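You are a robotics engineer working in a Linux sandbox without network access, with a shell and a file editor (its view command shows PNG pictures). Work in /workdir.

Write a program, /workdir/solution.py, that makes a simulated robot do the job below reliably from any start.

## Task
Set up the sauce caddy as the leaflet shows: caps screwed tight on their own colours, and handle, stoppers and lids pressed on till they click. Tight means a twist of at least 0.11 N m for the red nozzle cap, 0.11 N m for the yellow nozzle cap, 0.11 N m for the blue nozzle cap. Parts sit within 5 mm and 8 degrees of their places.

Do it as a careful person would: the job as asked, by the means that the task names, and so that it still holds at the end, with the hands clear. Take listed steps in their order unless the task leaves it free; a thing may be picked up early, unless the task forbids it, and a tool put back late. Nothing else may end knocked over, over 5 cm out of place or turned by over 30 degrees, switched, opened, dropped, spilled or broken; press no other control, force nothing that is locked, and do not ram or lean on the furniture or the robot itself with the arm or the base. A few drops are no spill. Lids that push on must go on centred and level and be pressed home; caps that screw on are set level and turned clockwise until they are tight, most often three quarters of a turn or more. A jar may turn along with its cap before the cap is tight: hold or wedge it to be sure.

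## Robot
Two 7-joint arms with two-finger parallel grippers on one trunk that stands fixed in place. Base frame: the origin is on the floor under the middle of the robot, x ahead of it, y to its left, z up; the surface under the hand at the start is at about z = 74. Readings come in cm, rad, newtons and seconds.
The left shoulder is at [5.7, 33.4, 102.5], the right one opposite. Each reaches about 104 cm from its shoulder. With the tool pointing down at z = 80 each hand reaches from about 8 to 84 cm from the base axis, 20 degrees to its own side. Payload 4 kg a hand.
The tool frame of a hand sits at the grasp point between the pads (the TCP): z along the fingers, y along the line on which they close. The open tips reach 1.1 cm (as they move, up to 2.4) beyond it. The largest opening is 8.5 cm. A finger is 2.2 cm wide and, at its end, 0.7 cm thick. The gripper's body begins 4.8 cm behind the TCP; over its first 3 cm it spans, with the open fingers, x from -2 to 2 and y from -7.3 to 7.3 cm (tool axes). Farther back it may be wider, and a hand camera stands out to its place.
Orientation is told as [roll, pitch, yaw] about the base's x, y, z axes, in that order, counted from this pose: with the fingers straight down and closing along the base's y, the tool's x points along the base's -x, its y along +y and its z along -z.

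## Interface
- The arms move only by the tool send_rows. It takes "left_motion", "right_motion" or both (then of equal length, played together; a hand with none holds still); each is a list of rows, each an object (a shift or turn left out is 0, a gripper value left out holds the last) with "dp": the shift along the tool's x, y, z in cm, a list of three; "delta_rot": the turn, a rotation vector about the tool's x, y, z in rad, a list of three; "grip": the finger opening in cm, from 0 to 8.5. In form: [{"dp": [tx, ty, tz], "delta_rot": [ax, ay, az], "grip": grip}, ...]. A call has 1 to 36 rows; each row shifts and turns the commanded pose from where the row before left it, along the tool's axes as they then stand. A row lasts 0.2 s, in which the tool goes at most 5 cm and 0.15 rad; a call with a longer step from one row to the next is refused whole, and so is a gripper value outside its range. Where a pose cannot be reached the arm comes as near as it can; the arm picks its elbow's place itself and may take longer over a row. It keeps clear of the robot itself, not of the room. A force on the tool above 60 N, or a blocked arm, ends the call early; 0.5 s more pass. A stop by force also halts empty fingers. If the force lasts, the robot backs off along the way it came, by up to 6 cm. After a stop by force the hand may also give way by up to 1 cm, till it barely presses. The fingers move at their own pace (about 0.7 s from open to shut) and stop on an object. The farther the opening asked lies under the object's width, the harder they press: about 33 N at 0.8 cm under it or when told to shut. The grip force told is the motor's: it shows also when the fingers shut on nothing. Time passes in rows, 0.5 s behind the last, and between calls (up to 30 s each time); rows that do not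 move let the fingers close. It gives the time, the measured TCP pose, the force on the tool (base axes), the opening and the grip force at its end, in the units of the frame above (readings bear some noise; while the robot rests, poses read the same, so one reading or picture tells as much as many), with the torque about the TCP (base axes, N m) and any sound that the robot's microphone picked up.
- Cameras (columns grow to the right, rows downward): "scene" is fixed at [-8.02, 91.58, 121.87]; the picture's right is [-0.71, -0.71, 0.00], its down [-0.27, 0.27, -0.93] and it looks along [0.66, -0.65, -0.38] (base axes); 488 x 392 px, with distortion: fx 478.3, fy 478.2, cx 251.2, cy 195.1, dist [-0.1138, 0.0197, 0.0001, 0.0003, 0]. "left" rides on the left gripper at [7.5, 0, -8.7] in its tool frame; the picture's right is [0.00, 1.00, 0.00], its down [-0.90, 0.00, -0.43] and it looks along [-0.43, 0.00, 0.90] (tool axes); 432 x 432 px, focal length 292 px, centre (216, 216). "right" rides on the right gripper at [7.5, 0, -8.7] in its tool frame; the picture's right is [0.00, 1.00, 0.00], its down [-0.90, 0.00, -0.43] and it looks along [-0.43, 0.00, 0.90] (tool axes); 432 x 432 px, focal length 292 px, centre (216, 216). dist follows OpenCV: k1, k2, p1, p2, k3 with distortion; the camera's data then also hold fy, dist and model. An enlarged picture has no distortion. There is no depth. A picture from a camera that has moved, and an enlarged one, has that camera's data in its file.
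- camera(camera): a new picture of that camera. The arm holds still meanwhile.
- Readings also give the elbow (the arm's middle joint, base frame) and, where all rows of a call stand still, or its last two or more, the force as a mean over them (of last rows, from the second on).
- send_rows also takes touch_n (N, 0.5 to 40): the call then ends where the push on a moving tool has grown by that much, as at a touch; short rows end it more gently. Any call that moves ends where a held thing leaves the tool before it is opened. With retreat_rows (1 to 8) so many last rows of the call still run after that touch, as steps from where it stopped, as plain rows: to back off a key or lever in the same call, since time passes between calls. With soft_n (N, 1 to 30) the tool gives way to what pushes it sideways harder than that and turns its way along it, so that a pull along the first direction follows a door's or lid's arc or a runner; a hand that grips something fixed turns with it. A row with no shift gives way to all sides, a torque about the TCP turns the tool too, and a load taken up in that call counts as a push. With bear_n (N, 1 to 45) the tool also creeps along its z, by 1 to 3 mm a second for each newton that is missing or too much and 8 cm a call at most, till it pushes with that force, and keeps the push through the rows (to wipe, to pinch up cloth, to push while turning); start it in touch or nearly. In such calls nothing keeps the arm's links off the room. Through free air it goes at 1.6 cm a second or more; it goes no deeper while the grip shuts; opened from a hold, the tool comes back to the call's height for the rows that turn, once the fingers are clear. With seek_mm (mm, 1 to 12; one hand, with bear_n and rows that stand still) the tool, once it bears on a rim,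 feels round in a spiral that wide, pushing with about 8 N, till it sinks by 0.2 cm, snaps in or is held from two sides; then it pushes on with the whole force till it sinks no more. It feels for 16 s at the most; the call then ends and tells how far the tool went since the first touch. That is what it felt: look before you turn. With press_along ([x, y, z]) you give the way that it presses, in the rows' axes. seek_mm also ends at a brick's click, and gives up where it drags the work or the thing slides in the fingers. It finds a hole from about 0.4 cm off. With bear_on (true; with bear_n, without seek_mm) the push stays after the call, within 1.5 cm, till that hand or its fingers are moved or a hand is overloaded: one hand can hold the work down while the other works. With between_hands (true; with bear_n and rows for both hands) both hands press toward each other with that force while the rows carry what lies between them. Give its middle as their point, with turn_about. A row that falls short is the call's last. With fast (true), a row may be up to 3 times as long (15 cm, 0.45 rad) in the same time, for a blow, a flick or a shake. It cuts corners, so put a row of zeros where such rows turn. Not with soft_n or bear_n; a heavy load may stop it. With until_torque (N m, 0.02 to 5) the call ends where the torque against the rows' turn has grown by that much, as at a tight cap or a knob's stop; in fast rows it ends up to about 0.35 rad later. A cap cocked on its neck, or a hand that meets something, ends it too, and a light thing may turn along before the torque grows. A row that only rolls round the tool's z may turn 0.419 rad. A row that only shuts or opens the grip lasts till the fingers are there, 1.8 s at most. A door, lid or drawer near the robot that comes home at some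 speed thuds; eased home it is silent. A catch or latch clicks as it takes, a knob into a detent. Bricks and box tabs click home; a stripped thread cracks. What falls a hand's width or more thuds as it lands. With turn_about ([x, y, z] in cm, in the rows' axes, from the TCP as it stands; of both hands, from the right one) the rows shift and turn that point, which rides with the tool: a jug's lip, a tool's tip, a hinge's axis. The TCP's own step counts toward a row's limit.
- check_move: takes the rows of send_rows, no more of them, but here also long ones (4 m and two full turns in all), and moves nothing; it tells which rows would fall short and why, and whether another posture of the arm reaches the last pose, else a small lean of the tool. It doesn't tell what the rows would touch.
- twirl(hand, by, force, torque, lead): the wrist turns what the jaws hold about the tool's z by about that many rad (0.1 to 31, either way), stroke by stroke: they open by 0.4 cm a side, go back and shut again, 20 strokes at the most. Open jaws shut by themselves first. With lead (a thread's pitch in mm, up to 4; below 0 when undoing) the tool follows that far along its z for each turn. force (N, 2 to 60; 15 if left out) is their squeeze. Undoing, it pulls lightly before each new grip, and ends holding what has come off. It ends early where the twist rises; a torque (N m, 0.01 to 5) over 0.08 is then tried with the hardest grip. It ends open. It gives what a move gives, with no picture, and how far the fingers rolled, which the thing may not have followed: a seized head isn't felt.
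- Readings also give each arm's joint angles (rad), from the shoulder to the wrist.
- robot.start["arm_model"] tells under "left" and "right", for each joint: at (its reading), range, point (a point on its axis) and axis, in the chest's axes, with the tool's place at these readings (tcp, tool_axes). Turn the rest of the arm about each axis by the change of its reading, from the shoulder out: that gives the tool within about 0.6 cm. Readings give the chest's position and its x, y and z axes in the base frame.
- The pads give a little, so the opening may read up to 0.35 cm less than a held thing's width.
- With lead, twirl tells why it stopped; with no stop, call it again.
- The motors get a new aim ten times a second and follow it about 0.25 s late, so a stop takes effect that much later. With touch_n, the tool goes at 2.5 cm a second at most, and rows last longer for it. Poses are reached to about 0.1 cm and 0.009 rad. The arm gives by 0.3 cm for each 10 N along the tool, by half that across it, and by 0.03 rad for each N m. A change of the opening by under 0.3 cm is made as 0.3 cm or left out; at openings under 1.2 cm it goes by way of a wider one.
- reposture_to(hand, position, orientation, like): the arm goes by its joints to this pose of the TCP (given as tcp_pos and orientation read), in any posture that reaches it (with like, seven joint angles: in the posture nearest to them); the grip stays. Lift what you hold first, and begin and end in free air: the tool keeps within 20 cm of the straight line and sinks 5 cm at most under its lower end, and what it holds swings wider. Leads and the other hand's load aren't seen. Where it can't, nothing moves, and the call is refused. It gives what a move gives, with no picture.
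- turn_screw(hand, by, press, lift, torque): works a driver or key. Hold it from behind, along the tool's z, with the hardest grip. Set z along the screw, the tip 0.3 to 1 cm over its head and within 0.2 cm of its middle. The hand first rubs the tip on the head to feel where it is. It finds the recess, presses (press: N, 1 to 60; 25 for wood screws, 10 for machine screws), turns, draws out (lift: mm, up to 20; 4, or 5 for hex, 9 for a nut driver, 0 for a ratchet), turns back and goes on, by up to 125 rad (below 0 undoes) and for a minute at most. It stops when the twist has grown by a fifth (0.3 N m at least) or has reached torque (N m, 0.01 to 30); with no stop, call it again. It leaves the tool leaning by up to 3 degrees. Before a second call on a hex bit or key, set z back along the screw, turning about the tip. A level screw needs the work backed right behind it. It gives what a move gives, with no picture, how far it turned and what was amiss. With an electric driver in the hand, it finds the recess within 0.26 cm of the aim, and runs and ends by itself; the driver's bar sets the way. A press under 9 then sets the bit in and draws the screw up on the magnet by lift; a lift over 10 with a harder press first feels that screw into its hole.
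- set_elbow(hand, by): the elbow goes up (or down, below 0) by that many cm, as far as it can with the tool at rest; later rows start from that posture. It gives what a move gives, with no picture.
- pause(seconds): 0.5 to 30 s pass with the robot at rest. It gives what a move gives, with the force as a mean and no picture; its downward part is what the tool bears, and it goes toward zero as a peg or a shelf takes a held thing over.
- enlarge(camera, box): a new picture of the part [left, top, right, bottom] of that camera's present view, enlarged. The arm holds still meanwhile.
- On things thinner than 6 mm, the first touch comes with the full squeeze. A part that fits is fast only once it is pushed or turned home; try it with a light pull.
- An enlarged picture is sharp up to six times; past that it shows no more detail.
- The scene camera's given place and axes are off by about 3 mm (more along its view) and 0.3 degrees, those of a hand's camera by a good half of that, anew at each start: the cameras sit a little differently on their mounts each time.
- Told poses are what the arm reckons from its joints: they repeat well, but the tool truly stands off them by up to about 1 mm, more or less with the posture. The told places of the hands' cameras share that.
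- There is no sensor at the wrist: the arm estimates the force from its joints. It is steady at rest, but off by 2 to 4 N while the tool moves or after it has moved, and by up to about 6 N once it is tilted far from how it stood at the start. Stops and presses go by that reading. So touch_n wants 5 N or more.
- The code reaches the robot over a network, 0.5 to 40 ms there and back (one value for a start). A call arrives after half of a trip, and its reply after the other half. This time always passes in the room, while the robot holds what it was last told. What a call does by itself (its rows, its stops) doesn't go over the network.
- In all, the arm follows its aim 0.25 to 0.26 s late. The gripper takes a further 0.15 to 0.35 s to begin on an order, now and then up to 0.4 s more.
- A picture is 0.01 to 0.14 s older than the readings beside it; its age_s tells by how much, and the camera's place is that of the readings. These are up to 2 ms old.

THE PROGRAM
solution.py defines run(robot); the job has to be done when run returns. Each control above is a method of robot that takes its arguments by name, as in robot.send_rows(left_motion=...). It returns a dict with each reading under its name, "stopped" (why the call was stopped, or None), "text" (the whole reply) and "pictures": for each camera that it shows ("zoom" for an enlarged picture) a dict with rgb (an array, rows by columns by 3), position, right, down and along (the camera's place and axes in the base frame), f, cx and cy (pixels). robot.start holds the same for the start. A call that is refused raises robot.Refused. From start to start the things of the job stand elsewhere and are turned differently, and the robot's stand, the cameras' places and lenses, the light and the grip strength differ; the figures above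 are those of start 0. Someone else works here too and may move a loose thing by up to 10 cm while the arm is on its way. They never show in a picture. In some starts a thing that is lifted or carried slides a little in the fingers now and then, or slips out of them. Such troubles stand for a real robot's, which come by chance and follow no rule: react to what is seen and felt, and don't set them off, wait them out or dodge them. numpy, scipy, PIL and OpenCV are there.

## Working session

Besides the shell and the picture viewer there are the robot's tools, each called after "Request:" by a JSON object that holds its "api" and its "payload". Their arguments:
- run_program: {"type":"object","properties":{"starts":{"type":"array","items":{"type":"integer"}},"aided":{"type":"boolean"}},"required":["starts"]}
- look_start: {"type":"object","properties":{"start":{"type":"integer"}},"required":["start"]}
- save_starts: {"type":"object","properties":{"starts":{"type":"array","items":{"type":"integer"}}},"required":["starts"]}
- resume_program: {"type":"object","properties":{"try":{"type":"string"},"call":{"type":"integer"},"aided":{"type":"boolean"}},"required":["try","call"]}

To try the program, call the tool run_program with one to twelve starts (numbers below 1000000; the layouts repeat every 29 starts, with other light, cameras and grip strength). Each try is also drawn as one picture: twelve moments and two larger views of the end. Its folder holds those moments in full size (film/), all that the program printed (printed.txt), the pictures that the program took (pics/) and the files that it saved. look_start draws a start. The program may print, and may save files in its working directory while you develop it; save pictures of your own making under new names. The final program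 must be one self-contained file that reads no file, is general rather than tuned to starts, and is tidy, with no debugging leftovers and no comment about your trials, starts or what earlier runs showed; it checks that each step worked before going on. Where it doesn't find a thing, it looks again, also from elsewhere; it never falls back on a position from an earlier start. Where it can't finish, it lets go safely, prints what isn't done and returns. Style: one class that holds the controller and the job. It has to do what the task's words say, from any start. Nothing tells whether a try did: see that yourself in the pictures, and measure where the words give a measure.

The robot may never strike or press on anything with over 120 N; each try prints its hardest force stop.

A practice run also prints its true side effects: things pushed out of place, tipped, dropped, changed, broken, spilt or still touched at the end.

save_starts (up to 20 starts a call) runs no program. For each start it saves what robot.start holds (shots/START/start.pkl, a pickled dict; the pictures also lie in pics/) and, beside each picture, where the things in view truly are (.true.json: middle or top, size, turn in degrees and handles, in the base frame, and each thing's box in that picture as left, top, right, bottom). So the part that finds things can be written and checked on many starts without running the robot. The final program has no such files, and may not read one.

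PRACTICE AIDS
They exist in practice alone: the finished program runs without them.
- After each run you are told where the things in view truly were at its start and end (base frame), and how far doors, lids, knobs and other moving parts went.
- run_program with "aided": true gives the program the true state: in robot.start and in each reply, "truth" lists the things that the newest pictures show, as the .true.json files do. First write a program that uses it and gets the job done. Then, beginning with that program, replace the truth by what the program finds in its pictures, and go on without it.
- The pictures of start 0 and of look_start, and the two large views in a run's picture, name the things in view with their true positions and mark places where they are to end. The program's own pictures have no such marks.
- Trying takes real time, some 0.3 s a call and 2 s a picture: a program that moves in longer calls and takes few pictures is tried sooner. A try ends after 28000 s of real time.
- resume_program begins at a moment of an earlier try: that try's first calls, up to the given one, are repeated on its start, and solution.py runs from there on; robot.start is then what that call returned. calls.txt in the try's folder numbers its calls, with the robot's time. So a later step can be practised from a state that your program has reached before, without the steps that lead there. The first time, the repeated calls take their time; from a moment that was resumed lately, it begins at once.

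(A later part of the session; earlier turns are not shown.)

```bash
cd /workdir/dev; cat job.py
```

```text
    # ------------------------------------------------------------ handling

    def reach_for(self, part, move, opening, short=0.0):
        """Brings the hand to the part, checking on the way. Returns the pose, or None if the part was elsewhere."""
        hand, planned = move.hand, part.T
        self.use(hand)
        self.travel(hand, self.standoff(hand, move.tool), opening)
        view = self.look(hand)
        near = [other for other in self.loose(part, *self.sought)
                if norm(middle_of(other) - middle_of(part)) < 30 and not any(self.held.values())]
        for each in [part, *(other for other in near if self.match(other, other.T, [view]) < 0.35)]:
            if not self.refit(each, view):
                self.sought.append(each)
                self.relocate(each)
                return None
        tool = spun_like(part, part.T, planned) @ inverse(planned) @ move.tool
        if self.glide(hand, backed(tool, STANDOFF - 2), backed(tool, short), pace=1, touch_n=10):
            self.barred.append((hand, tool))
            raise RuntimeError(f"the fingers met something at the {part.name}")
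        self.align(hand, backed(tool, short))
        return tool

    def close_on(self, hand, part, width):
        opening = self.opening(hand)
        self.grip(hand, 0)
        if not width - 0.45 < self.opening(hand) < width + 0.5:
            self.grip(hand, opening)
            self.barred.append((hand, self.tcp(hand)))
            raise RuntimeError(f"the fingers missed the {part.name}")
        local = inverse(self.tcp(hand)) @ part.T
        local = local if by_edges(part, width) else squeezed(part, local)
        return Record(part=part, width=width, source=part.T, grasped=local, local=local)

    def pick(self, part, move):
        """Lifts the part or takes it from the other hand. Tells whether it was where the move was planned for."""
        hand, giver = move.hand, OTHER[move.hand]
        tool = self.reach_for(part, move, move.opening, -0.4 * by_edges(part, move.width))
        if tool is None:
            return False
        load = self.close_on(hand, part, move.width)
        if self.held[giver]:
            self.hand_over(giver, load)
            self.glide(giver, backed(self.tcp(giver), 10), pace=2)
            self.park(giver)
        else:
            self.held[hand], mounted, part.mounted = load, part.mounted, False
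            lifted = raised(tool, max(rise_from(part, part.T), 2.5))
            if self.glide(hand, lifted, pace=1, touch_n=14) or self.tcp(hand)[2, 3] < lifted[2, 3] - 1:
                self.glide(hand, tool, pace=0.5, touch_n=8)
                self.held[hand], part.mounted = None, mounted
                self.update(part, load.source)
                self.grip(hand, move.width + 0.8)
                raise RuntimeError(f"the {part.name} is stuck")
        return True

    def hand_over(self, giver, load):
        """Leaves the load to the other hand, which has closed on it."""
        given, self.held[giver] = self.held[giver], None
        self.held[OTHER[giver]], load.source = load, given.source
        self.grip(giver, given.width + 2.5)

    def take_over(self, hand, part):
        """Has this hand take the part that the other one holds out, and seat it."""
        move = self.best_move(part, part.T, [(seat_of(part), 0)], hands=[hand], giver=[self.solid_of(OTHER[hand])])
        if move is None:
            raise RuntimeError(f"the {hand} hand cannot take the {part.name} over")
        self.pick(part, move)
        self.place(hand)

    def place(self, hand, goal=None):
        """Puts the part in the hand at the goal or, with none, on its seat, and lets go of it."""
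        load = self.held[hand]
        part, seating = load.part, goal is None
        for _ in range(3):
            goal = seat_of(part) if seating else goal
            rise, (_, tool) = rise_from(part, goal), self.best_place(hand, part, goal, load.local, load.width)
            if tool is None:
                raise RuntimeError(f"the {part.name} cannot be put down as it is held")
            balls = self.body(load.width, part, load.local)
            self.travel(hand, self.ready_above(hand, tool, balls, rise, self.obstacles(*self.stack(part))))
            view, before = self.look(hand), load.local
            self.refit_load(hand, view)
            if seating and not self.refit(part.base, view):
                self.relocate(self.tray)
            elif norm(offset(load.local, before)[3:]) < 0.1:
                break
        else:
            raise RuntimeError(f"the {part.name} and its place do not keep still")
        self.lower(hand, tool, None if seating else goal)
        self.release(hand, seating)

    def lower(self, hand, planned, spot):
        """Lowers the part in the hand, by sight and by touch, on to the spot or, with none, its seat."""
        load = self.held[hand]
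        part = load.part
        slack = 1.3 if spot is not None or part.base is self.tray else 0.45

        def aim():
            goal = seat_of(part) if spot is None else spot
            return spun_like(part, goal, planned @ load.local) @ inverse(load.local), rise_from(part, goal)

        tool, rise = aim()
        path = [raised(tool, self.tcp(hand)[2, 3] - tool[2, 3]), raised(tool, rise)]
        for attempt in range(4):
            self.glide(hand, *path, pace=1, touch_n=8)
            if spot is None:
                view = self.look(hand)
                self.refit_load(hand, view)
                self.refit(part.base, view)
            tool, rise = aim()
            self.align(hand, raised(tool, rise))
            self.glide(hand, raised(tool, -0.8), pace=0.5, touch_n=7)
            if self.tcp(hand)[2, 3] > tool[2, 3] + slack and attempt:
                self.bear(hand, 10, seek_mm=4)
                self.bear(hand, 2)
            if self.tcp(hand)[2, 3] < tool[2, 3] + slack:
                return
            path = [raised(self.tcp(hand), tool[2, 3] + rise - self.tcp(hand)[2, 3])]
        raise RuntimeError(f"the {part.name} does not go into its place")

    def bear(self, hand, force, moves=None, **options):
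        self.send(hand, moves or [{}] * 5, bear_n=force, press_along=(-self.tcp(hand)[2, :3]).tolist(), **options)

    def release(self, hand, seating):
        """Opens the hand, draws it back and checks that the part stays as it was put."""
        load, self.held[hand] = self.held[hand], None
        part, T = load.part, load.part.T
        seat = spun_like(part, seat_of(part), T)
        self.update(part, pose((*T[:2, 3], seat[2, 3]), seat[:3, :3]) if seating else self.settled(part, T))
        self.grip(hand, load.width + 0.8)
        self.glide(hand, self.standoff(hand, self.tcp(hand)), pace=1.5)
        view = self.look(hand)
        if seating and part.base is self.tray:
            self.refit(self.tray, view)
            seat = spun_like(part, seat_of(part), T)
        stayed = self.refit(part, view) and not (seating and norm(part.T[:2, 3] - seat[:2, 3]) > 0.7)
        if seating and (part.base is not self.tray or not is_round(part) or not stayed):
            self.update(part, seat)
        part.mounted = seating
        if not stayed:
            self.relocate(part)

    def make_room(self, part):
        """Sets aside the loose part that crowds this one most or, with none, pushes this one elsewhere."""
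        points, loose = apply(part.T, part.skin), filter(is_round, self.loose(part))
        for other in sorted(loose, key=lambda other: distance(other.shape, other.T, points).min() / other.shape.bound):
            if distance(other.shape, other.T, points).min() < 1.5 * other.shape.bound:
                spots = [(spot, 0) for spot in self.free_spots(other) if norm(spot[:3, 3] - middle_of(part)) > 18]
                move = self.best_move(other, other.T, spots[:6])
                if move:
                    return self.pick(other, move) and self.place(move.hand, move.goal)
        return self.push(part)

    def push(self, part):
        """Slides the shut tips over the board against a fallen part till it lies where it can be grasped."""
        move = self.best_push(part)
        self.touch(part, move)
        path = steps([self.tcp(move.hand), move.stroke @ self.tcp(move.hand)], 0.35, 1)
        if self.reachable(move.hand, path):
            self.bear(move.hand, 4, rows(path), touch_n=12)
        self.glide(move.hand, raised(self.tcp(move.hand), 4), pace=1)
        self.relocate(part)

    def bring(self, part):
        """Seats the part, by way of a free spot if it has to be stood up or handed on."""
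        for _ in range(5):
            if part.mounted:
                break
            if is_tiny(part) or part.upset and part.fastening == "press" and is_round(part):
                self.check_hole(part)
            elif part.upset and part.shape is DIVIDER:
                self.check_notch(part)
            move, snaps = self.next_move(part), self.snaps
            if move is None:
                self.make_room(part)
            if move is None or not self.pick(part, move):
                continue
            if move.goal is None:
                self.travel(move.hand, meeting(move.hand, move.local[:3, 2]))
                self.refit_load(move.hand, self.look(move.hand))
                self.take_over(OTHER[move.hand], part)
            else:
                self.place(move.hand, None if is_seat(move.goal) else move.goal)
            part.fast = part.mounted and self.snaps > snaps
            self.centre(part)
        if not part.mounted:
            raise RuntimeError(f"the {part.name} could not be brought to its place")

    def centre(self, part):
        """Sets the part in once more if it stands well off the middle of its cell."""
        if part.mounted and norm(part.T[:2, 3] - seat_of(part)[:2, 3]) > 0.35:
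            move = self.best_move(part, part.T, [(seat_of(part), 0)])
            if move and self.pick(part, move):
                self.place(move.hand)

    def touch(self, part, move):
        """Lowers the shut tips on to the part."""
        tool = self.reach_for(part, move, 0, short=0.6)
        if tool is None:
            raise RuntimeError(f"the {part.name} has left its place")
        self.glide(move.hand, backed(tool, 0.1), raised(tool, -0.8), pace=0.5, touch_n=6)

    def press(self, part):
        """Presses the part with shut fingers, harder and harder, till it clicks."""
        plumb = middle_of(part) + np.arange(0, part.shape.bound, 0.02)[:, None] * Z
        move = self.best_touch(part, plumb[distance(part.shape, part.T, plumb) < 0.01][-1])
        if move is None:
            raise RuntimeError(f"no hand reaches the top of the {part.name}")
        hand, snaps = move.hand, self.snaps
        self.touch(part, move)
        for force in (18, 30, 45):
            if self.snaps == snaps:
                self.bear(hand, force)
        if self.snaps == snaps:
            self.glide(hand, raised(self.tcp(hand), -0.6), pace=0.2)
        self.bear(hand, 2)
        self.glide(hand, raised(self.tcp(hand), 4), pace=1.5)
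        part.fast = self.snaps > snaps
        if not part.fast:
            raise RuntimeError(f"the {part.name} did not click")

    def start_thread(self, cap):
        """Turns the cap, in short strokes, far enough for the bottle to hang by it."""
        move = self.best_stroke(cap)
        hand, opening = move.hand, cap.holds[0][0] + 0.8
        tool = self.reach_for(cap, move, opening)
        if tool is None:
            raise RuntimeError(f"the {cap.name} has left its place")
        for _ in range(int(np.ceil(3.4 / move.arc))):
            self.close_on(hand, cap, cap.holds[0][0])
            axis, start = pose(cap.T[:3, 3]), self.tcp(hand)
            turned = [axis @ upright((0, 0, 0), -arc) @ inverse(axis) @ start
                      for arc in np.linspace(0, move.arc, int(move.arc / 0.145) + 2)]
            stroke, back = steps([start, *(raised(T, -0.7) for T in turned), turned[-1]], 0.8, 0.148), turned[::-1]
            if self.send(hand, rows(stroke) + [{}, {"grip": opening}] + rows(back) + [{}]):
                raise RuntimeError(f"the hand met something while turning the {cap.name}")
            sunk = LEAD * move.arc / (2 * np.pi)
            tool, cap.T = raised(tool, -sunk), raised(cap.T, -sunk)
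            self.align(hand, tool)
        self.glide(hand, self.standoff(hand, tool), pace=2)

    def check_hanging(self, hand, cap):
        """Makes sure that the bottle has come up with the cap that the hand has lifted."""
        load, bottle, view = self.held[hand], cap.base, self.look(hand)
        found = [find_edges(view, bottle.shape, T, 0.3, self.others(bottle)) for T in (bottle.T, load.source)]
        hanging, standing = (edges.say @ edges.confirmed / (edges.say.sum() + 2) for edges in found)
        if standing > hanging + 0.2:
            local = inverse(self.tcp(hand)) @ cap.T
            bottle.T, bottle.mounted, cap.mounted = load.source, True, False
            self.held[hand] = Record(part=cap, width=load.width, source=bottle.T @ cap.seat, grasped=local, local=local)
            raise RuntimeError(f"the {cap.name} has not caught its thread")

    def tighten(self, hand, cap):
        """Has the other hand take the bottle by its body while this one turns the cap tight."""
        helper, load, bottle = OTHER[hand], self.held[hand], cap.base
        side = grasp(bottle, SIDE_HOLDS[0], -np.pi / 2)
        station = meeting(helper) @ inverse(side)
        poses = [station @ spin @ inverse(load.local) for spin in spins()]
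        self.travel(hand, min(poses, key=lambda T: strain(hand, T) + 0.1 * norm(offset(T, self.tcp(hand))[3:])))
        self.refit_load(hand, self.look(hand))
        self.reach_for(bottle, Record(hand=helper, tool=spun_like(bottle, bottle.T, station) @ side), 8.5)
        self.hand_over(hand, self.close_on(helper, bottle, SIDE_HOLDS[0][0]))
        level = grasp(cap, cap.holds[0], 0)
        self.glide(hand, spun_like(cap, cap.T, self.tcp(hand) @ inverse(level)) @ level, pace=1)
        for _ in range(3):
            self.call("twirl", hand=hand, by=9, force=15, torque=0.25, lead=10 * LEAD)
            cap.fast = self.twist_test(hand) > TIGHT
            if cap.fast:
                break
        cap.T = bottle.T @ pose(Z * CAP_HOME)
        self.glide(hand, backed(self.tcp(hand), STANDOFF), pace=2)

    def twist_test(self, hand):
        """The twist that the other hand bears when this one turns the cap a little further."""
        holder = f"{OTHER[hand]}_torque"
        self.grip(hand, 3.5)
        rest, twist = self.call("pause", seconds=1)[holder][2], 0
        for _ in range(6):
            self.send(hand, [{"delta_rot": [0, 0, 0.04]}, {}])
            twist = rest - self.call("pause", seconds=0.5)[holder][2]
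            if twist > TIGHT:
                break
        self.grip(hand, 5.8)
        return twist

    def screw(self, cap):
        bottle = cap.base
        self.start_thread(cap)
        move = self.best_move(bottle, bottle.T, [(seat_of(bottle), 0)])
        if move is None or not self.pick(bottle, move):
            raise RuntimeError(f"the {bottle.name} cannot be lifted by its cap")
        self.check_hanging(move.hand, cap)
        self.tighten(move.hand, cap)
        self.take_over(move.hand, bottle)
        if not cap.fast:
            raise RuntimeError(f"the {cap.name} does not get tight")
        self.centre(bottle)

    # ------------------------------------------------------------ the job

    def install(self, part):
        """Brings the part to its seat and fastens it. After a setback it first sees where things are."""
        for each in (part.base, part):
            if each is part or each is not self.tray and not each.mounted:
                if self.setbacks or each.lost or each.T is None:
                    self.relocate(each, self.setbacks > 1)
                self.bring(each)
        if not is_done(part):
            getattr(self, part.fastening)(part)

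    def put_down(self, hand, failures):
        """Gets rid of the part in the hand: back where it came from, on a free spot or by way of the other hand.

        Once that has failed twice, the part may end up lying.
        """
        load = self.held[hand]
        part, spots = load.part, self.free_spots(load.part)[:4]
        lying = [resting(part.shape, turn(Y * np.pi / 2), *spot[:2, 3], BOARD) for spot in spots if failures == 2]
        lying = [self.settled(part, T @ pose(axes=turn(X * k * np.pi / 4))) for k in range(8) for T in lying]
        for goal in [load.source, *spots, *lying] if failures < 3 else ():
            if self.best_place(hand, part, goal, load.local, load.width)[1] is not None:
                return self.place(hand, None if is_seat(goal) else goal)
        return self.take_over(OTHER[hand], part) if failures < 2 else self.set_down(hand)

    def set_down(self, hand):
        """Lowers the part in the hand, as it is held and by touch alone, where there is most room, and lets go."""
        tcp, (balls, room) = self.tcp(hand), self.room(hand)
        foot = *middle_of(self.held[hand].part)[:2], lowest(balls, tcp) - 2
        low = max((pose(spot - foot) @ tcp for spot in self.board_spots()),
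                  key=lambda T: room(T) - min(self.pose_cost(hand, T, 0), 40) / 4)
        self.travel(hand, within_reach(hand, raised(low, 8)))
        self.glide(hand, raised(low, -5), pace=1, touch_n=8)
        self.release(hand, False)

    def recover(self, failures):
        """Draws the hands clear and puts down what they hold."""
        for hand in SIDE:
            if not self.held[hand] and not self.parked[hand] and self.tcp(hand)[2, 3] < 100:
                self.grip(hand, self.opening(hand) + 0.6)
                self.glide(hand, backed(self.tcp(hand), 6), pace=1.5)
        for hand in SIDE:
            if self.held[hand]:
                self.use(hand)
                if self.tcp(hand)[2, 3] < 95:
                    self.follow(hand, within_reach(hand, raised(self.tcp(hand), 5)))
                self.refit_load(hand, self.look(hand))
                self.put_down(hand, failures)

    def attempt(self, action, *arguments):
        """Tells whether the action went through."""
        try:
            action(*arguments)
            return True
        except (RuntimeError, ValueError, IndexError, self.robot.Refused) as trouble:
            print(f"Setback: {trouble}.")
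            return False

    def persist(self, part):
        """Tries again and again to install the part, unless it stays lost."""
        self.barred, self.sought, searches = [], [], 0
        for count in range(7):
            self.setbacks = count
            if searches == 3 or self.attempt(self.install, part):
                return
            if not any(self.attempt(self.recover, failures) for failures in range(5)) and any(self.held.values()):
                raise RuntimeError("the hands cannot be freed")
            searches += part.lost or part.base.lost

    def inspect(self):
        """Looks the caddy over for parts that have come off again."""
        views = self.look_round(self.tray)
        self.refit(self.tray, *views)
        for part in self.parts:
            if is_done(part) and self.match(part, part.T, views) < 0.4:
                self.identify(part, views)

    def assemble(self):
        self.survey()
        for _ in range(2):
            for part in self.parts:
                if not is_done(part) and (part.base is self.tray or is_done(part.base)):
                    self.persist(part)
            self.attempt(self.inspect)
            if all(map(is_done, self.parts)):
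                break

    def run(self):
        self.attempt(self.assemble)
        for hand in SIDE:
            if self.held[hand]:
                self.attempt(self.set_down, hand)
            self.attempt(self.park, hand)
        undone = [part.name for part in self.parts if not is_done(part)]
        print(f"Not done: {', '.join(undone)}." if undone else "The caddy is set up.")


def run(robot):
    SauceCaddy(robot).run()
```

```bash
cd /workdir/dev; cat plan.py; cat t_clear.py
```

```text
    # ------------------------------------------------------------ planning

    def hidden_share(self, tool, opening, points, others):
        """The share of the points that the hand's camera would not see from this pose."""
        view = Record(T=tool @ MOUNT, f=292, centre=216, size=432, hands=[(gripper(round(min(opening, 8.5), 1)), tool)])
        return 1 - in_sight(view, points, others).mean()

    def crowding(self, balls, T, obstacles):
        gaps = self.gaps(balls, T, obstacles)
        return np.inf if gaps.min() < 0.1 else 3 * (np.maximum(1 - gaps[2:], 0) ** 2).sum()

    def cheapest(self, options, extra, limit):
        """The best of the options (cost, tool) once its extra cost is added, if it stays under the limit."""
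        best = limit, None
        for cost, tool in sorted(options, key=lambda option: option[0]):
            if cost < best[0]:
                best = min(best, (cost + extra(tool), tool), key=lambda option: option[0])
        return best if best[1] is not None else (np.inf, None)

    def distrust(self, hand, tool):
        """A cost for each failed pose of the hand that is like this one."""
        failed = [T for side, T in self.barred if side == hand]
        return 8 * sum(norm(offset(T, tool) / (12, 12, 12, 0.5, 0.5, 0.5)) < 1 for T in failed)

    def pose_cost(self, hand, tool, rise):
        """What the pose costs in strain, in tilt and in being like one that failed. The hand must be able to rise."""
        cost = strain(hand, tool)
        if cost < np.inf:
            cost = max(cost, strain(hand, raised(tool, rise))) + self.distrust(hand, tool)
        return cost + 2 * np.arccos(np.clip(-tool[2, 2], -1, 1)) ** 2 + self.setbacks * self.random.uniform(0, 0.5)

    def spares(self, part):
        """How much wider than the part the fingers may open round it, the best first."""
        cramped = part.mounted or distance(self.tray.shape, self.tray.T, [middle_of(part)])[0] < 2
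        return (0.8,) if cramped else (1.7, 0.8)

    def best_pick(self, hand, part, T, tools, opening, limit=np.inf, giver=()):
        """The cost and the pose of the best of the tool's poses at which to take or press the part at T."""
        carried, options = self.stack(part), []
        balls, points = self.body(opening), apply(T, part.skin[::len(part.skin) // 40 + 1])
        obstacles = [*self.obstacles(*carried), *giver]
        for tool in tools:
            lean = offset(within_reach(hand, raised(tool, 2.5)), tool) * (0, 0, 0, 1, 1, 1)
            lean *= not is_round(part) and opening > 0
            if norm(lean) < (0.25 if is_shallow(part, inverse(tool) @ T) else 0.06) and tool[2, 2] < 0.05:
                tool = backed(nudged(backed(tool, -tip_reach(0)), lean), tip_reach(0))
                options.append((self.pose_cost(hand, tool, 1) + 60 * lean @ lean, tool))

        def extra(tool):
            cost = self.crowding(balls, tool, obstacles)
            if cost < np.inf:
                ready = self.standoff(hand, tool)
                cost += self.crowding(balls, ready, obstacles)
                cost += 2 * self.hidden_share(ready, opening, points, self.others(*carried)) ** 2
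            return cost

        return self.cheapest(options, extra, limit)

    def standoff(self, hand, tool):
        return within_reach(hand, backed(tool, STANDOFF))

    def best_place(self, hand, part, goal, local, width, limit=np.inf):
        """The cost and the tool's pose for putting the part, held in the local pose, at the goal."""
        carried, rise = self.stack(part), rise_from(part, goal)
        obstacles = self.obstacles(*carried)
        balls, loaded = self.body(width + 0.8), self.body(width, part, local)
        tools = [goal @ spin @ inverse(local) for spin in spins(is_round(part))]

        def extra(tool):
            cost = self.crowding(balls, tool, obstacles)
            if cost < np.inf:
                hover, ready = raised(tool, rise), self.ready_above(hand, tool, loaded, rise, obstacles)
                cost += np.inf if ready is None else 4 * norm(offset(ready, tool)[3:]) ** 2
                cost += self.crowding(balls, self.standoff(hand, tool), obstacles)
                others = self.others(*carried)
                cost += 2 * self.hidden_share(hover, width, apply(hover @ local, top_of(part)), others) ** 2
                if is_seat(goal):
                    others = self.others(part.base, *carried) + [(part.shape, hover @ local)]
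                    cost += 2 * self.hidden_share(hover, width, apply(part.base.T, top_of(part.base)), others) ** 2
            return cost

        return self.cheapest([(self.pose_cost(hand, tool, rise), tool) for tool in tools], extra, limit)

    def ready_above(self, hand, tool, balls, rise, obstacles):
        """The lowest pose over the tool's pose at which the hand and its load have good room all round."""
        for height in np.arange(rise + 1.3, 20, 1.5):
            ready = within_reach(hand, raised(tool, height))
            room = self.gaps(balls, ready, obstacles).min()
            if not 0 < room < 1:
                return ready if room > 0 else None
        return None

    def moves(self, part, source, hands, limit, giver=()):
        """The ways of taking the part at the source, as long as they cost less than limit()."""
        holds = part.holds
        for cap in self.stack(part)[1:2]:
            height = norm(cap.T[:3, 3] - part.T[:3, 3])
            holds = [(width, low + height, bite) for width, low, bite in cap.holds] + SIDE_HOLDS
        for way, hand in product(grasps(part, holds), hands):
            cost = way.cost + 0.1 * self.parked[hand] + (way.lever * np.sin(tilt_of(source)) / 2.2) ** 2
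            for rank, spare in enumerate(self.spares(part)):
                if cost + 2 * rank + 2 * (tilt_of(source) - way.tilt) ** 2 < limit():
                    tools = [source @ spin @ way.tool for spin in spins(is_round(part))]
                    taking, tool = self.best_pick(hand, part, source, tools, way.width + spare, limit() - cost, giver)
                    if tool is not None:
                        yield Record(hand=hand, width=way.width, opening=way.width + spare, tilt=way.tilt, tool=tool,
                                     local=inverse(way.tool), cost=cost + 2 * rank + taking)
                        break

    def best_move(self, part, source, goals, limit=25.0, hands=SIDE, giver=()):
        """The cheapest way of taking the part, in one grasp, from the source to one of the goals; or None.

        Each goal is a pose with the cost of getting on from there.
        """
        best = None
        for move in self.moves(part, source, hands, lambda: limit, giver):
            for goal, onward in goals:
                if move.cost + onward + 2 * (tilt_of(goal) - move.tilt) ** 2 < limit:
                    cost, _ = self.best_place(move.hand, part, goal, move.local, move.width, limit - move.cost - onward)
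                    if move.cost + cost + onward < limit:
                        limit = move.cost + cost + onward
                        best = Record(**{**vars(move), "goal": goal, "cost": limit})
        return best

    def best_handover(self, part, source, limit):
        """The cheapest way of taking the part at the source for the other hand to seat it, or None."""
        for move in sorted(self.moves(part, source, SIDE, lambda: limit - STOP_COST), key=lambda move: move.cost):
            offered = meeting(move.hand, move.local[:3, 2])
            cost = move.cost + STOP_COST + strain(move.hand, offered) + self.distrust(move.hand, offered)
            if move.tilt > 1 and cost < limit:
                giver = [(gripper(round(move.width, 1)).whole, offered)]
                onward = self.best_move(part, offered @ move.local, [(seat_of(part), 0)], limit - cost,
                                        [OTHER[move.hand]], giver)
                if onward:
                    return Record(**{**vars(move), "goal": None, "cost": cost + onward.cost})
        return None

    def best_way(self, part, source, goals, limit):
        """The cheapest move or, for a part that has fallen over, handover; or None."""
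        best = self.best_move(part, source, goals, limit)
        if tilt_of(source) > 0.5 and not is_tiny(part):
            best = self.best_handover(part, source, best.cost if best else limit) or best
        return best

    def best_touch(self, part, point, besides=()):
        """The hand and the pose in which its shut tips reach the point on or by the part; or None."""
        best = Record(cost=np.inf)
        for tilt, hand in product(TILTS[:9], SIDE):
            tool = pose(axes=turn(Y * tilt) * (-1, 1, -1)) @ pose((1.1 * np.sign(tilt), 0, -tip_reach(0)))
            tools = [pose(point) @ spin @ tool for spin in spins()]
            cost, tool = self.best_pick(hand, part, part.T, tools, 0, best.cost, besides)
            cost += 0.5 * self.parked[hand] + 5 * abs(tilt)
            if cost < best.cost:
                best = Record(hand=hand, tool=tool, cost=cost)
        return best if best.cost < np.inf else None

    def pushes(self, part, way):
        """The touches beside a fallen part and the shifts with which it can be pushed that way, the shortest first."""
        obstacles, points = self.obstacles(*self.stack(part)), apply(part.T, self.skin_of(part))
        skin, middle = balls_at(points + 0.3 * Z), middle_of(part)
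        room = min(self.gaps(skin, np.eye(4), obstacles).min(), 0.2) - 0.1
        point = middle + way * (((points - middle) @ way).min() - 1.8)
        point[2] = 0.35 + (BOARD if self.beyond_board(point) < 1.5 else TABLE)
        solids = [(each.shape, each.T) for each in self.stack(part)]
        ahead = [(shape, pose(-way * length) @ T) for shape, T in obstacles for length in (3, 6)]
        touch = self.best_touch(part, point, solids + ahead) or self.best_touch(part, point, solids)
        for length in range(1, 25) if touch else ():
            shift, end = pose(way * length), middle + way * length
            tool = pose(way * 0.7) @ shift @ touch.tool
            if (self.beyond_board(middle) < -1 < self.beyond_board(end) or not self.over_table(end + 4 * way)
                    or strain(touch.hand, tool) == np.inf or self.gaps(skin, shift, obstacles).min() < room
                    or self.gaps(self.body(0), tool, obstacles).min() < 0):
                return
            yield Record(**vars(touch), length=length, shift=shift, stroke=tool @ inverse(touch.tool))

    def best_push(self, part):
        """The push after which the part can be grasped best or, with no such push, any that moves it."""
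        best, limit = None, 25
        for quarter in range(4):
            rolls = is_round(part) and quarter % 2 == 0 and abs(part.T[2, 2]) < 0.8
            for push in self.pushes(part, turn(Z * quarter * np.pi / 2) @ unit(part.T[:3, 1] * (1, 1, 0))):
                cost, taking = 0.1 * push.cost + 0.2 * push.length + 4 * rolls, np.inf
                if push.length % 3 == 0:
                    moves = self.moves(part, self.settled(part, push.shift @ part.T), SIDE, lambda: limit - cost)
                    taking = min((move.cost for move in moves), default=np.inf)
                cost = min(cost + taking, 25 - self.random.uniform(0, 0.2) * push.length)
                if cost < limit:
                    best, limit = push, cost
        if best is None:
            raise RuntimeError(f"no grasp takes the {part.name} to its place")
        return best

    def best_stroke(self, cap):
        """The hand, the first pose and the angle of the best clockwise stroke on a cap in the caddy."""
        best, hold, obstacles = Record(cost=np.inf), cap.holds[0], self.obstacles(cap, cap.base)
        for tilt, hand in product(TILTS[:7], SIDE):
            if 2 * tilt ** 2 < best.cost:
                balls, tools = self.body(hold[0] + 0.8), [cap.T @ spin @ grasp(cap, hold, tilt) for spin in spins()]
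                costs = [self.pose_cost(hand, tool, 1) for tool in tools]
                costs = [cost if cost > best.cost else cost + self.crowding(balls, tool, obstacles)
                         for cost, tool in zip(costs, tools)]
                for first, count in product(range(len(tools)), (3, 5, 7, 10)):
                    cost = max(costs[first - i] for i in range(count + 1)) + 6 / count + 0.5 * self.parked[hand]
                    if cost < best.cost:
                        best = Record(hand=hand, tool=tools[first], arc=count * 2 * np.pi / len(tools), cost=cost)
        if best.cost == np.inf:
            raise RuntimeError(f"there is no room to turn the {cap.name}")
        return best

    def board_spots(self):
        return apply(self.board.T, box(np.arange(-12, 6, 2), np.arange(-36, 37, 3), (BOARD - TABLE,)))

    def free_spots(self, part):
        """Upright poses on the board with room round them, the handiest first."""
        spots, others = self.board_spots(), self.obstacles(*self.stack(part))
        room = np.min([distance(shape, T, spots + Z * z) for shape, T in others for z in (0.5, 6)], axis=0)
        worth = np.minimum(room, 9) - np.abs(spots[:, :2] - (52, self.tray.T[1, 3] / 2)) @ (0.1, 0.15)
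        chosen = []
        for i in np.argsort(-worth):
            if room[i] > part.shape.corners[:, :2].max() + 2 and all(norm(spots[i] - other) > 7 for other in chosen):
                chosen.append(spots[i])
        return [pose(spot, self.board.T[:3, :3]) for spot in chosen]

    def lying_spots(self, part):
        """Poses in which the part would lie on the board with room round it."""
        poses = [resting(part.shape, turn(Z * side * np.pi / 2) @ turn(Y * np.pi / 2), *spot[:2, 3], BOARD)
                 for spot in self.free_spots(part) for side in (1, -1)]
        others, points = self.obstacles(*self.stack(part)), self.skin_of(part)
        return [T for T in poses if all(distance(*other, apply(T, points)).min() > 1 for other in others)]

    def next_move(self, part):
        """The move that seats the part, or readies it for that by a handover or by way of free spots; or None."""
        goals = [(seat_of(part), 0)]
        best = self.best_way(part, part.T, goals, 9 + 2 * tilt_of(part.T))
        for layer in (self.free_spots(part)[:4], self.lying_spots(part)[:6] if tilt_of(part.T) > 0.5 else []):
            limit = best.cost if best else 25
            if limit > 2 + STOP_COST + tilt_of(part.T):
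                moves = [self.best_way(part, spot, goals, min(limit - STOP_COST, 12)) for spot in layer]
                goals += [(spot, move.cost + STOP_COST) for spot, move in zip(layer, moves) if move]
                best = self.best_move(part, part.T, goals, limit) or best
        return best
from t_dry import *
from multiprocessing import Pool
def one(n):
    try: c=scene(n)
    except Exception as e: return f'{n} {e!r}'
    tall=[(p.shape,seat_of(p.base)@p.seat) for p in c.parts if p.fastening=='screw']+[(p.shape,seat_of(p)) for p in c.parts[:6]]
    o=[]
    for p in c.parts[3:]:
        d=distance(c.tray.shape,c.tray.T,[middle_of(p)])[0]
        if d<10:
            a,b=(min((m.cost for m in c.moves(p,p.T,SIDE,lambda:12,g)),default=99) for g in((),tall))
            if b>a+.7: o.append(f'{p.name} d{d:.1f} {a:.1f}->{b:.1f}')
    return f'{n} '+'; '.join(o) if o else ''
print(*filter(None,Pool(4).map(one,range(29))),sep='\n')
```

```bash
cd /workdir/dev; cat head.py arm.py parts.py
```

```text
class SauceCaddy:
    """Finds the caddy's parts with the hand cameras and puts them together."""

    def __init__(self, robot):
        self.robot, self.state = robot, dict(robot.start)
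        self.mount_error = {hand: np.zeros(6) for hand in SIDE}
        self.held, self.parked = dict.fromkeys(SIDE), dict.fromkeys(SIDE, False)
        self.random, self.setbacks, self.snaps = np.random.default_rng(0), 0, 0
        self.white = None
        self.board = thing("board", slab(2 * BOARD_SIZE[0], 2 * BOARD_SIZE[1], BOARD - TABLE, "white"))
        self.leaflet = thing("leaflet", slab(0.3, 42, 30, "white"))
        self.tray = thing("tray", tray_shape())
        self.parts = leaflet_steps(self.tray)
        self.fixtures, self.barred, self.sought = [], [], []

    def opening(self, hand):
        return float(np.clip(self.state[f"{hand}_gripper_width"], 0, 8.5))

    def joints(self, hand):
        return np.array(self.state[f"{hand}_joint angles"])

    def solid_of(self, hand):
        return gripper(round(self.opening(hand), 1)).whole, self.tcp(hand)

    def known(self, *excluded):
        return [item for item in (self.leaflet, self.tray, *self.parts)
                if item.T is not None and not any(item is other for other in excluded)]

    def loose(self, *excluded):
        return [part for part in self.known(self.leaflet, self.tray, *excluded) if not (part.mounted or part.lost)]

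    def others(self, *excluded):
        return [(item.shape, item.T) for item in self.known(*excluded)]

    def stack(self, item):
        """The item with all that is mounted on it."""
        return [item] + [each for part in self.parts if part.mounted and part.base is item for each in self.stack(part)]

    def skin_of(self, item):
        """Points in the item's frame all over it and what is mounted on it."""
        return np.vstack([apply(inverse(item.T) @ each.T, each.skin) for each in self.stack(item)])

    def root(self, item):
        """The bottle or jar that the item is mounted on, or else the item itself."""
        return self.root(item.base) if item.mounted and item.base is not self.tray else item

    def update(self, item, T):
        """Notes the item's new pose. What is mounted on it goes along."""
        for each in self.stack(item)[1:]:
            each.T = T @ inverse(item.T) @ each.T
        item.T = T

    # ------------------------------------------------------------ moving

    def tcp(self, hand):
        axes = Rotation.from_euler("xyz", self.state[f"{hand}_orientation"]).as_matrix() * (-1, 1, -1)
        return pose(self.state[f"{hand}_tcp_pos"], axes)

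    def call(self, control, **arguments):
        """Runs one of the robot's controls and keeps track of the readings and of what the hands hold."""
        reply = getattr(self.robot, control)(**arguments)
        self.state.update(reply)
        self.snaps += "snap" in reply["text"]
        for hand, load in self.held.items():
            if load:
                self.update(load.part, self.tcp(hand) @ load.local)
                if self.opening(hand) < load.width * 0.5 or f"({hand} hand): the held thing left" in reply["text"]:
                    self.held[hand] = None
                    self.update(load.part, self.settled(load.part, load.part.T))
                    raise RuntimeError(f"the {load.part.name} slipped out of the hand")
        return reply

    def send(self, hand, moves, **options):
        """Plays the rows and returns the reason if they were stopped."""
        for first in range(0, len(moves), 36):
            reply = self.call("send_rows", **{f"{hand}_motion": moves[first:first + 36]}, **options)
            if "out of reach" in reply["text"]:
                raise RuntimeError(f"the {hand} arm fell short of a pose")
            if reply["stopped"]:
                return reply["stopped"]
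        return None

    def reachable(self, hand, path):
        kept = path[:-1][::len(path) // 30 + 1] + path[-1:]
        return "every row is in reach" in self.robot.check_move(**{f"{hand}_motion": rows(kept)})["text"]

    def glide(self, hand, *poses, pace=4.0, **options):
        """Moves straight through the poses, at this pace in cm a row. Returns the reason if it was stopped."""
        path = feasible(hand, steps([self.tcp(hand), *poses], pace, 0.035 * pace))
        if not self.reachable(hand, path):
            raise RuntimeError(f"a pose is out of the {hand} arm's reach")
        return self.send(hand, rows(path) + [{}], **options)

    def align(self, hand, T):
        """Corrects the last bit of the way to a pose close by."""
        for _ in range(3):
            error = offset(T, self.tcp(hand))
            if norm(error[:3]) < 0.08 and norm(error[3:]) < 0.012:
                break
            if self.send(hand, rows(steps([self.tcp(hand), T], 1, 0.05)) + [{}]):
                raise RuntimeError(f"the {hand} hand met something")

    def grip(self, hand, opening):
        self.send(hand, [{"grip": float(np.clip(opening, 0, 8.5))}])

    def body(self, opening, part=None, local=None):
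        """Balls in the tool's frame that cover the hand and the part, if any, that it holds in the local pose."""
        balls = gripper(round(min(opening, 8.5), 1)).balls
        return np.vstack([balls, balls_at(apply(local, self.skin_of(part)))]) if part else balls

    def obstacles(self, *excluded):
        return self.fixtures + self.others(*excluded)

    def gaps(self, balls, T, obstacles):
        """The room between the balls and the table, the board and each obstacle near them."""
        points, radii = apply(T, balls[:, :3]), balls[:, 3]
        found = [(points[:, 2] - radii).min() - TABLE, 3.0]
        for i, (shape, place) in enumerate([(self.board.shape, self.board.T), *obstacles]):
            if place is not None:
                corners = apply(place, shape.corners)
                near = ((points > corners.min(0) - 3) & (points < corners.max(0) + 3)).all(1)
                if near.any():
                    found.append((distance(shape, place, points[near]) - radii[near]).min())
                    found[1] = found.pop() if i == 0 else found[1]
        return np.array(found)

    def room(self, hand):
        """The balls that cover the hand and its load, and a function that tells the least room round them at a pose."""
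        load = self.held[hand]
        balls = self.body(self.opening(hand), *((load.part, load.local) if load else ()))
        obstacles = self.obstacles(*self.stack(load.part) if load else ()) + [self.solid_of(OTHER[hand])]
        return balls, lambda T: self.gaps(balls, T, obstacles).min()

    def routes(self, hand, goal):
        """The ways to the goal that keep clear of things: straight if it is near, else up, across and down."""
        start, (balls, room) = self.tcp(hand), self.room(hand)
        first, last = (min(room(T), 1.2) - 0.15 for T in (start, goal))

        def clear(poses, needed):
            return all(room(within_reach(hand, T)) > needed for T in steps(poses, 1.5, 0.1))

        step = offset(goal, start)
        if norm(step[:2]) < 8 and norm(step[3:]) < 0.8 and clear([start, goal], min(first, last)):
            yield [start, goal]
        joints = posture(hand, goal)
        roll = 0 if joints is None else SIDE[hand] * (joints[6] - self.joints(hand)[6])
        for way in (0, 1):
            for extra, detour in ((0, 0), (5, 0), (0, 14), (11, 0), (8, 24)):
                a, b = aloft(hand, balls, start, extra), aloft(hand, balls, goal, extra)
                across = twisting(a, b, sorted(twists(a, b), key=lambda twist: abs(twist - roll))[way])
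                across = steps(across, 5, 0.3)
                for t, T in zip(np.linspace(0, np.pi, len(across)), across):
                    T[:2, 3] += unit((HUB * (1, SIDE[hand], 1) - T[:3, 3])[:2]) * detour * np.sin(t)
                if clear(across, 1.0) and clear([start, a], first) and clear([b, goal], last):
                    yield [start, *across, goal]

    def travel(self, hand, goal, opening=None):
        """Brings the hand to the goal through free air, with the other arm out of the way."""
        if opening is not None and abs(opening - self.opening(hand)) > 0.3:
            self.grip(hand, opening)
        if not self.follow(hand, goal):
            self.barred.append((hand, goal))
            self.reposture(hand, goal)
            if not self.follow(hand, goal):
                raise RuntimeError(f"the {hand} hand finds no way to its goal")
            self.barred.pop()

    def follow(self, hand, goal):
        """Takes the first route that the arm can follow with its elbow up. Tells whether it got to the goal."""
        for route in self.routes(hand, goal):
            path = feasible(hand, steps(route, 4.5, 0.135))
            if keeps_posture(hand, path, self.joints(hand)) and self.reachable(hand, path):
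                break
        else:
            return False
        self.parked[hand], count = False, 35 if min(map(tilt_of, path)) > np.pi - 0.5 else 7
        for first in range(0, len(path) - 1, count):
            leg = path[first:first + count + 1]
            if first and not self.reachable(hand, leg):
                return False
            if self.send(hand, rows(leg) + [{}]):
                raise RuntimeError(f"the {hand} hand met something on its way")
            self.lift_elbow(hand, leg[-1])
        return True

    def lift_elbow(self, hand, T):
        joints = posture(hand, T)
        sag = 0 if joints is None else UPPER_ARM * (np.cos(joints[1]) - np.cos(self.joints(hand)[1]))
        if sag > 3:
            self.call("set_elbow", hand=hand, by=min(sag, 40))

    def reposture(self, hand, goal):
        """Rises into free air and goes by the joints, in short steps, to a posture above the goal."""
        (balls, room), hub = self.room(hand), pose(HUB * (1, SIDE[hand], 1), self.tcp(hand)[:3, :3])
        if not (self.follow(hand, aloft(hand, balls, self.tcp(hand), 3)) or self.follow(hand, hub)):
            raise RuntimeError(f"the {hand} hand cannot rise")
        start, end = self.joints(hand), posture(hand, aloft(hand, balls, goal, 3))
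        for extra in (3, 9, 15) if end is not None else ():
            postures = np.linspace(start, end, int(np.abs(end - start).max() / 0.7) + 2)[1:]
            path = [aloft(hand, balls, tool_at(hand, joints), extra) for joints in postures]
            if min(map(room, steps([self.tcp(hand), *path], 1.5, 0.1))) > min(room(self.tcp(hand)), 2) - 0.15:
                for T, joints in zip(path, postures):
                    self.assume(hand, T, joints)
                break

    def assume(self, hand, T, joints):
        """Goes by the joints to the pose, in the posture nearest to the given one."""
        angles = Rotation.from_matrix(T[:3, :3] * (-1, 1, -1)).as_euler("xyz").tolist()
        self.call("reposture_to", hand=hand, position=T[:3, 3].tolist(), orientation=angles, like=joints.tolist())

    def park(self, hand):
        if not self.parked[hand]:
            rest = downward((30, 54 * SIDE[hand], 108), 1.6 * SIDE[hand])
            self.travel(hand, rest)
            self.parked[hand] = True
            if np.abs(posture(hand, rest) - self.joints(hand)).max() > 0.4:
                self.assume(hand, rest, posture(hand, rest))

    def use(self, hand):
        """Gets the other arm out of the way, unless it holds something."""
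        if not self.held[OTHER[hand]]:
            self.park(OTHER[hand])


# ---------------------------------------------------------------- the job's things

def thing(name, shape, holds=(), base=None, seat=(0, 0, 0), yaw=0.0, entry=4.0, fastening=None, edge_holds=()):
    """Something on the table, at the pose T once it is found.

    Each hold is a width, the lowest height of the pads and how far tilted fingers may pass the middle.
    An edge hold, for a plate that lies flat, is the y and z of a place on it and its width there.
    The seat is the thing's place on its base, and the entry is how deep it goes in there.
    """
    return Record(name=name, shape=shape, skin=cloud(shape.pieces, 0.6), holds=holds, base=base, entry=entry,
                  seat=upright(seat, yaw), fastening=fastening, edge_holds=edge_holds,
                  T=None, mounted=False, fast=False, lost=False, upset=False)


def leaflet_steps(tray):
    """The parts in the leaflet's order. The tray's x points to its back row and its y to the left."""
    dividers, bottles, caps, stoppers, jars, lids = [], [], [], [], [], []
    for side, y in (("left", PITCH / 2), ("right", -PITCH / 2)):
        dividers.append(thing(f"{side} divider", DIVIDER, [(0.4, 2.1, 0), (0.4, 3.35, 0), (0.4, 2.1, -7.5)],
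                              tray, (0, y, FLOOR), yaw=np.pi / 2,
                              edge_holds=[(at, 2, 4) for at in (4.5, -4.5, 2.3, -2.3, 0, 5.7, -5.7)]))
    handle = thing("handle", HANDLE, [(0.6, 10.5, 0), (0.6, 11.7, 0)], tray, (0, 0, FLOOR), fastening="press",
                   edge_holds=[(at, 2, 4) for at in (7.45, -7.45, 8.4, -8.4)])
    for sauce, body, colour, y in (("peanut", "tan", "yellow", 0), ("chilli", "red", "red", PITCH),
                                   ("soy", "brown", "blue", -PITCH)):
        bottles.append(thing(f"{sauce} bottle", bottle_shape(body, colour),
                             [(2.92, 10.7, 0.5), (4.96, 7, 1.2), *SIDE_HOLDS], tray, (ROW, y, FLOOR)))
        caps.append(thing(f"{colour} cap", cap_shape(colour), [(3.78, 0.3, 0.5)],
                          bottles[-1], (0, 0, 11.1), entry=0.9, fastening="screw"))
        stoppers.append(thing(f"{colour} stopper", stopper_shape(colour), [(1.65, 0.3, 0.6), (1.65, -0.3, 0.6)],
                              caps[-1], (0, 0, 2.75), entry=1.5, fastening="press"))
    shaker = thing("shaker", SHAKER, [(4.56, 6.2, 0.6), (4.56, 4.6, 1.4), (4.56, 2, 1.2)], tray, (-ROW, 0, FLOOR))
    for colour, y in (("green", PITCH), ("pink", -PITCH)):
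        jars.append(thing(f"{colour} jar", jar_shape(colour),
                          [(4.88, 4.3, 1.0), (4.36, 5.7, 0.5), (4.88, 3, 1.2), (4.88, 1, 1.2)], tray, (-ROW, y, FLOOR)))
        lids.append(thing(f"{colour} lid", lid_shape(colour), [(5.04, 0.3, 0.5)],
                          jars[-1], (0, 0, 5.7), entry=1.2, fastening="press"))
    return [*dividers, handle, *bottles, *caps, *stoppers, shaker, *jars, *lids]


def is_done(part):
    return part.mounted and (part.fast or not part.fastening)


def is_round(item):
    return item.shape.profile is not None


def is_tiny(item):
    return item.shape.bound < 2


def is_dull(item):
    return item.shape.colours[0] in ("steel", "black", "brown")


def resting(shape, axes, x, y, ground):
    """The pose in which the shape, turned this way, rests on the ground with its middle over x, y."""
    middle = axes @ shape.middle
    return pose((x - middle[0], y - middle[1], ground - (shape.corners @ axes[2]).min()), axes)


def turned_over(item):
    """The motion, in the item's frame, that swaps its top and its bottom."""
    return pose(2 * item.shape.middle, turn(X * np.pi))


def seat_of(part):
    return part.base.T @ part.seat


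def middle_of(item):
    return apply(item.T, item.shape.middle)


def top_of(item):
    """A few points on the item's upper end."""
    points = item.skin[item.skin[:, 2] > item.skin[:, 2].max() - 2.5]
    return points[::len(points) // 40 + 1]


def shows_hole(view, part):
    """Whether the end of a stopper or a lid that faces the camera lacks an evenly lit disc."""
    axes, radius = part.T[:3, :3], part.shape.profile[:, 0].max() - 0.32
    end = part.shape.middle[2] * np.sign(axes[:, 2] @ (view.T[:3, 3] - middle_of(part)))
    disc = np.vstack([ring(radius * share, end) for share in (0.4, 0.7, 0.9, 1)])
    discs = disc + box(*[np.linspace(-0.36, 0.36, 13)] * 2, (0,))[:, None]
    values = sample(cv2.GaussianBlur(view.image, None, 2), project(view, middle_of(part) + discs @ axes.T)).max(2)
    dark, bright = np.percentile(values, (10, 90), axis=1)
    return (dark < (0.83 if is_tiny(part) else 0.73) * bright).all()


def tilt_of(T):
    return np.arccos(np.clip(T[2, 2], -1, 1))


def leans(T):
    return abs(np.sin(2 * tilt_of(T))) > 0.1


def is_seat(T):
    """Whether a part at T stands in the caddy rather than on the board or the table."""
    return T[2, 3] > BOARD + FLOOR / 2 and tilt_of(T) < 0.1


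def rise_from(part, T):
    """How far straight up the part must go from T to be free."""
    return part.entry + 0.7 if is_seat(T) else 1.0 if is_round(part) else 2.5


def rest_doubt(T, slack):
    """The likely error of a resting thing's pose along and about the base's axes."""
    return (slack, slack, 0.1, 0.05, 0.05, 0.2) if leans(T) else (slack, slack, 0.02, 0.002, 0.002, 0.2)
```

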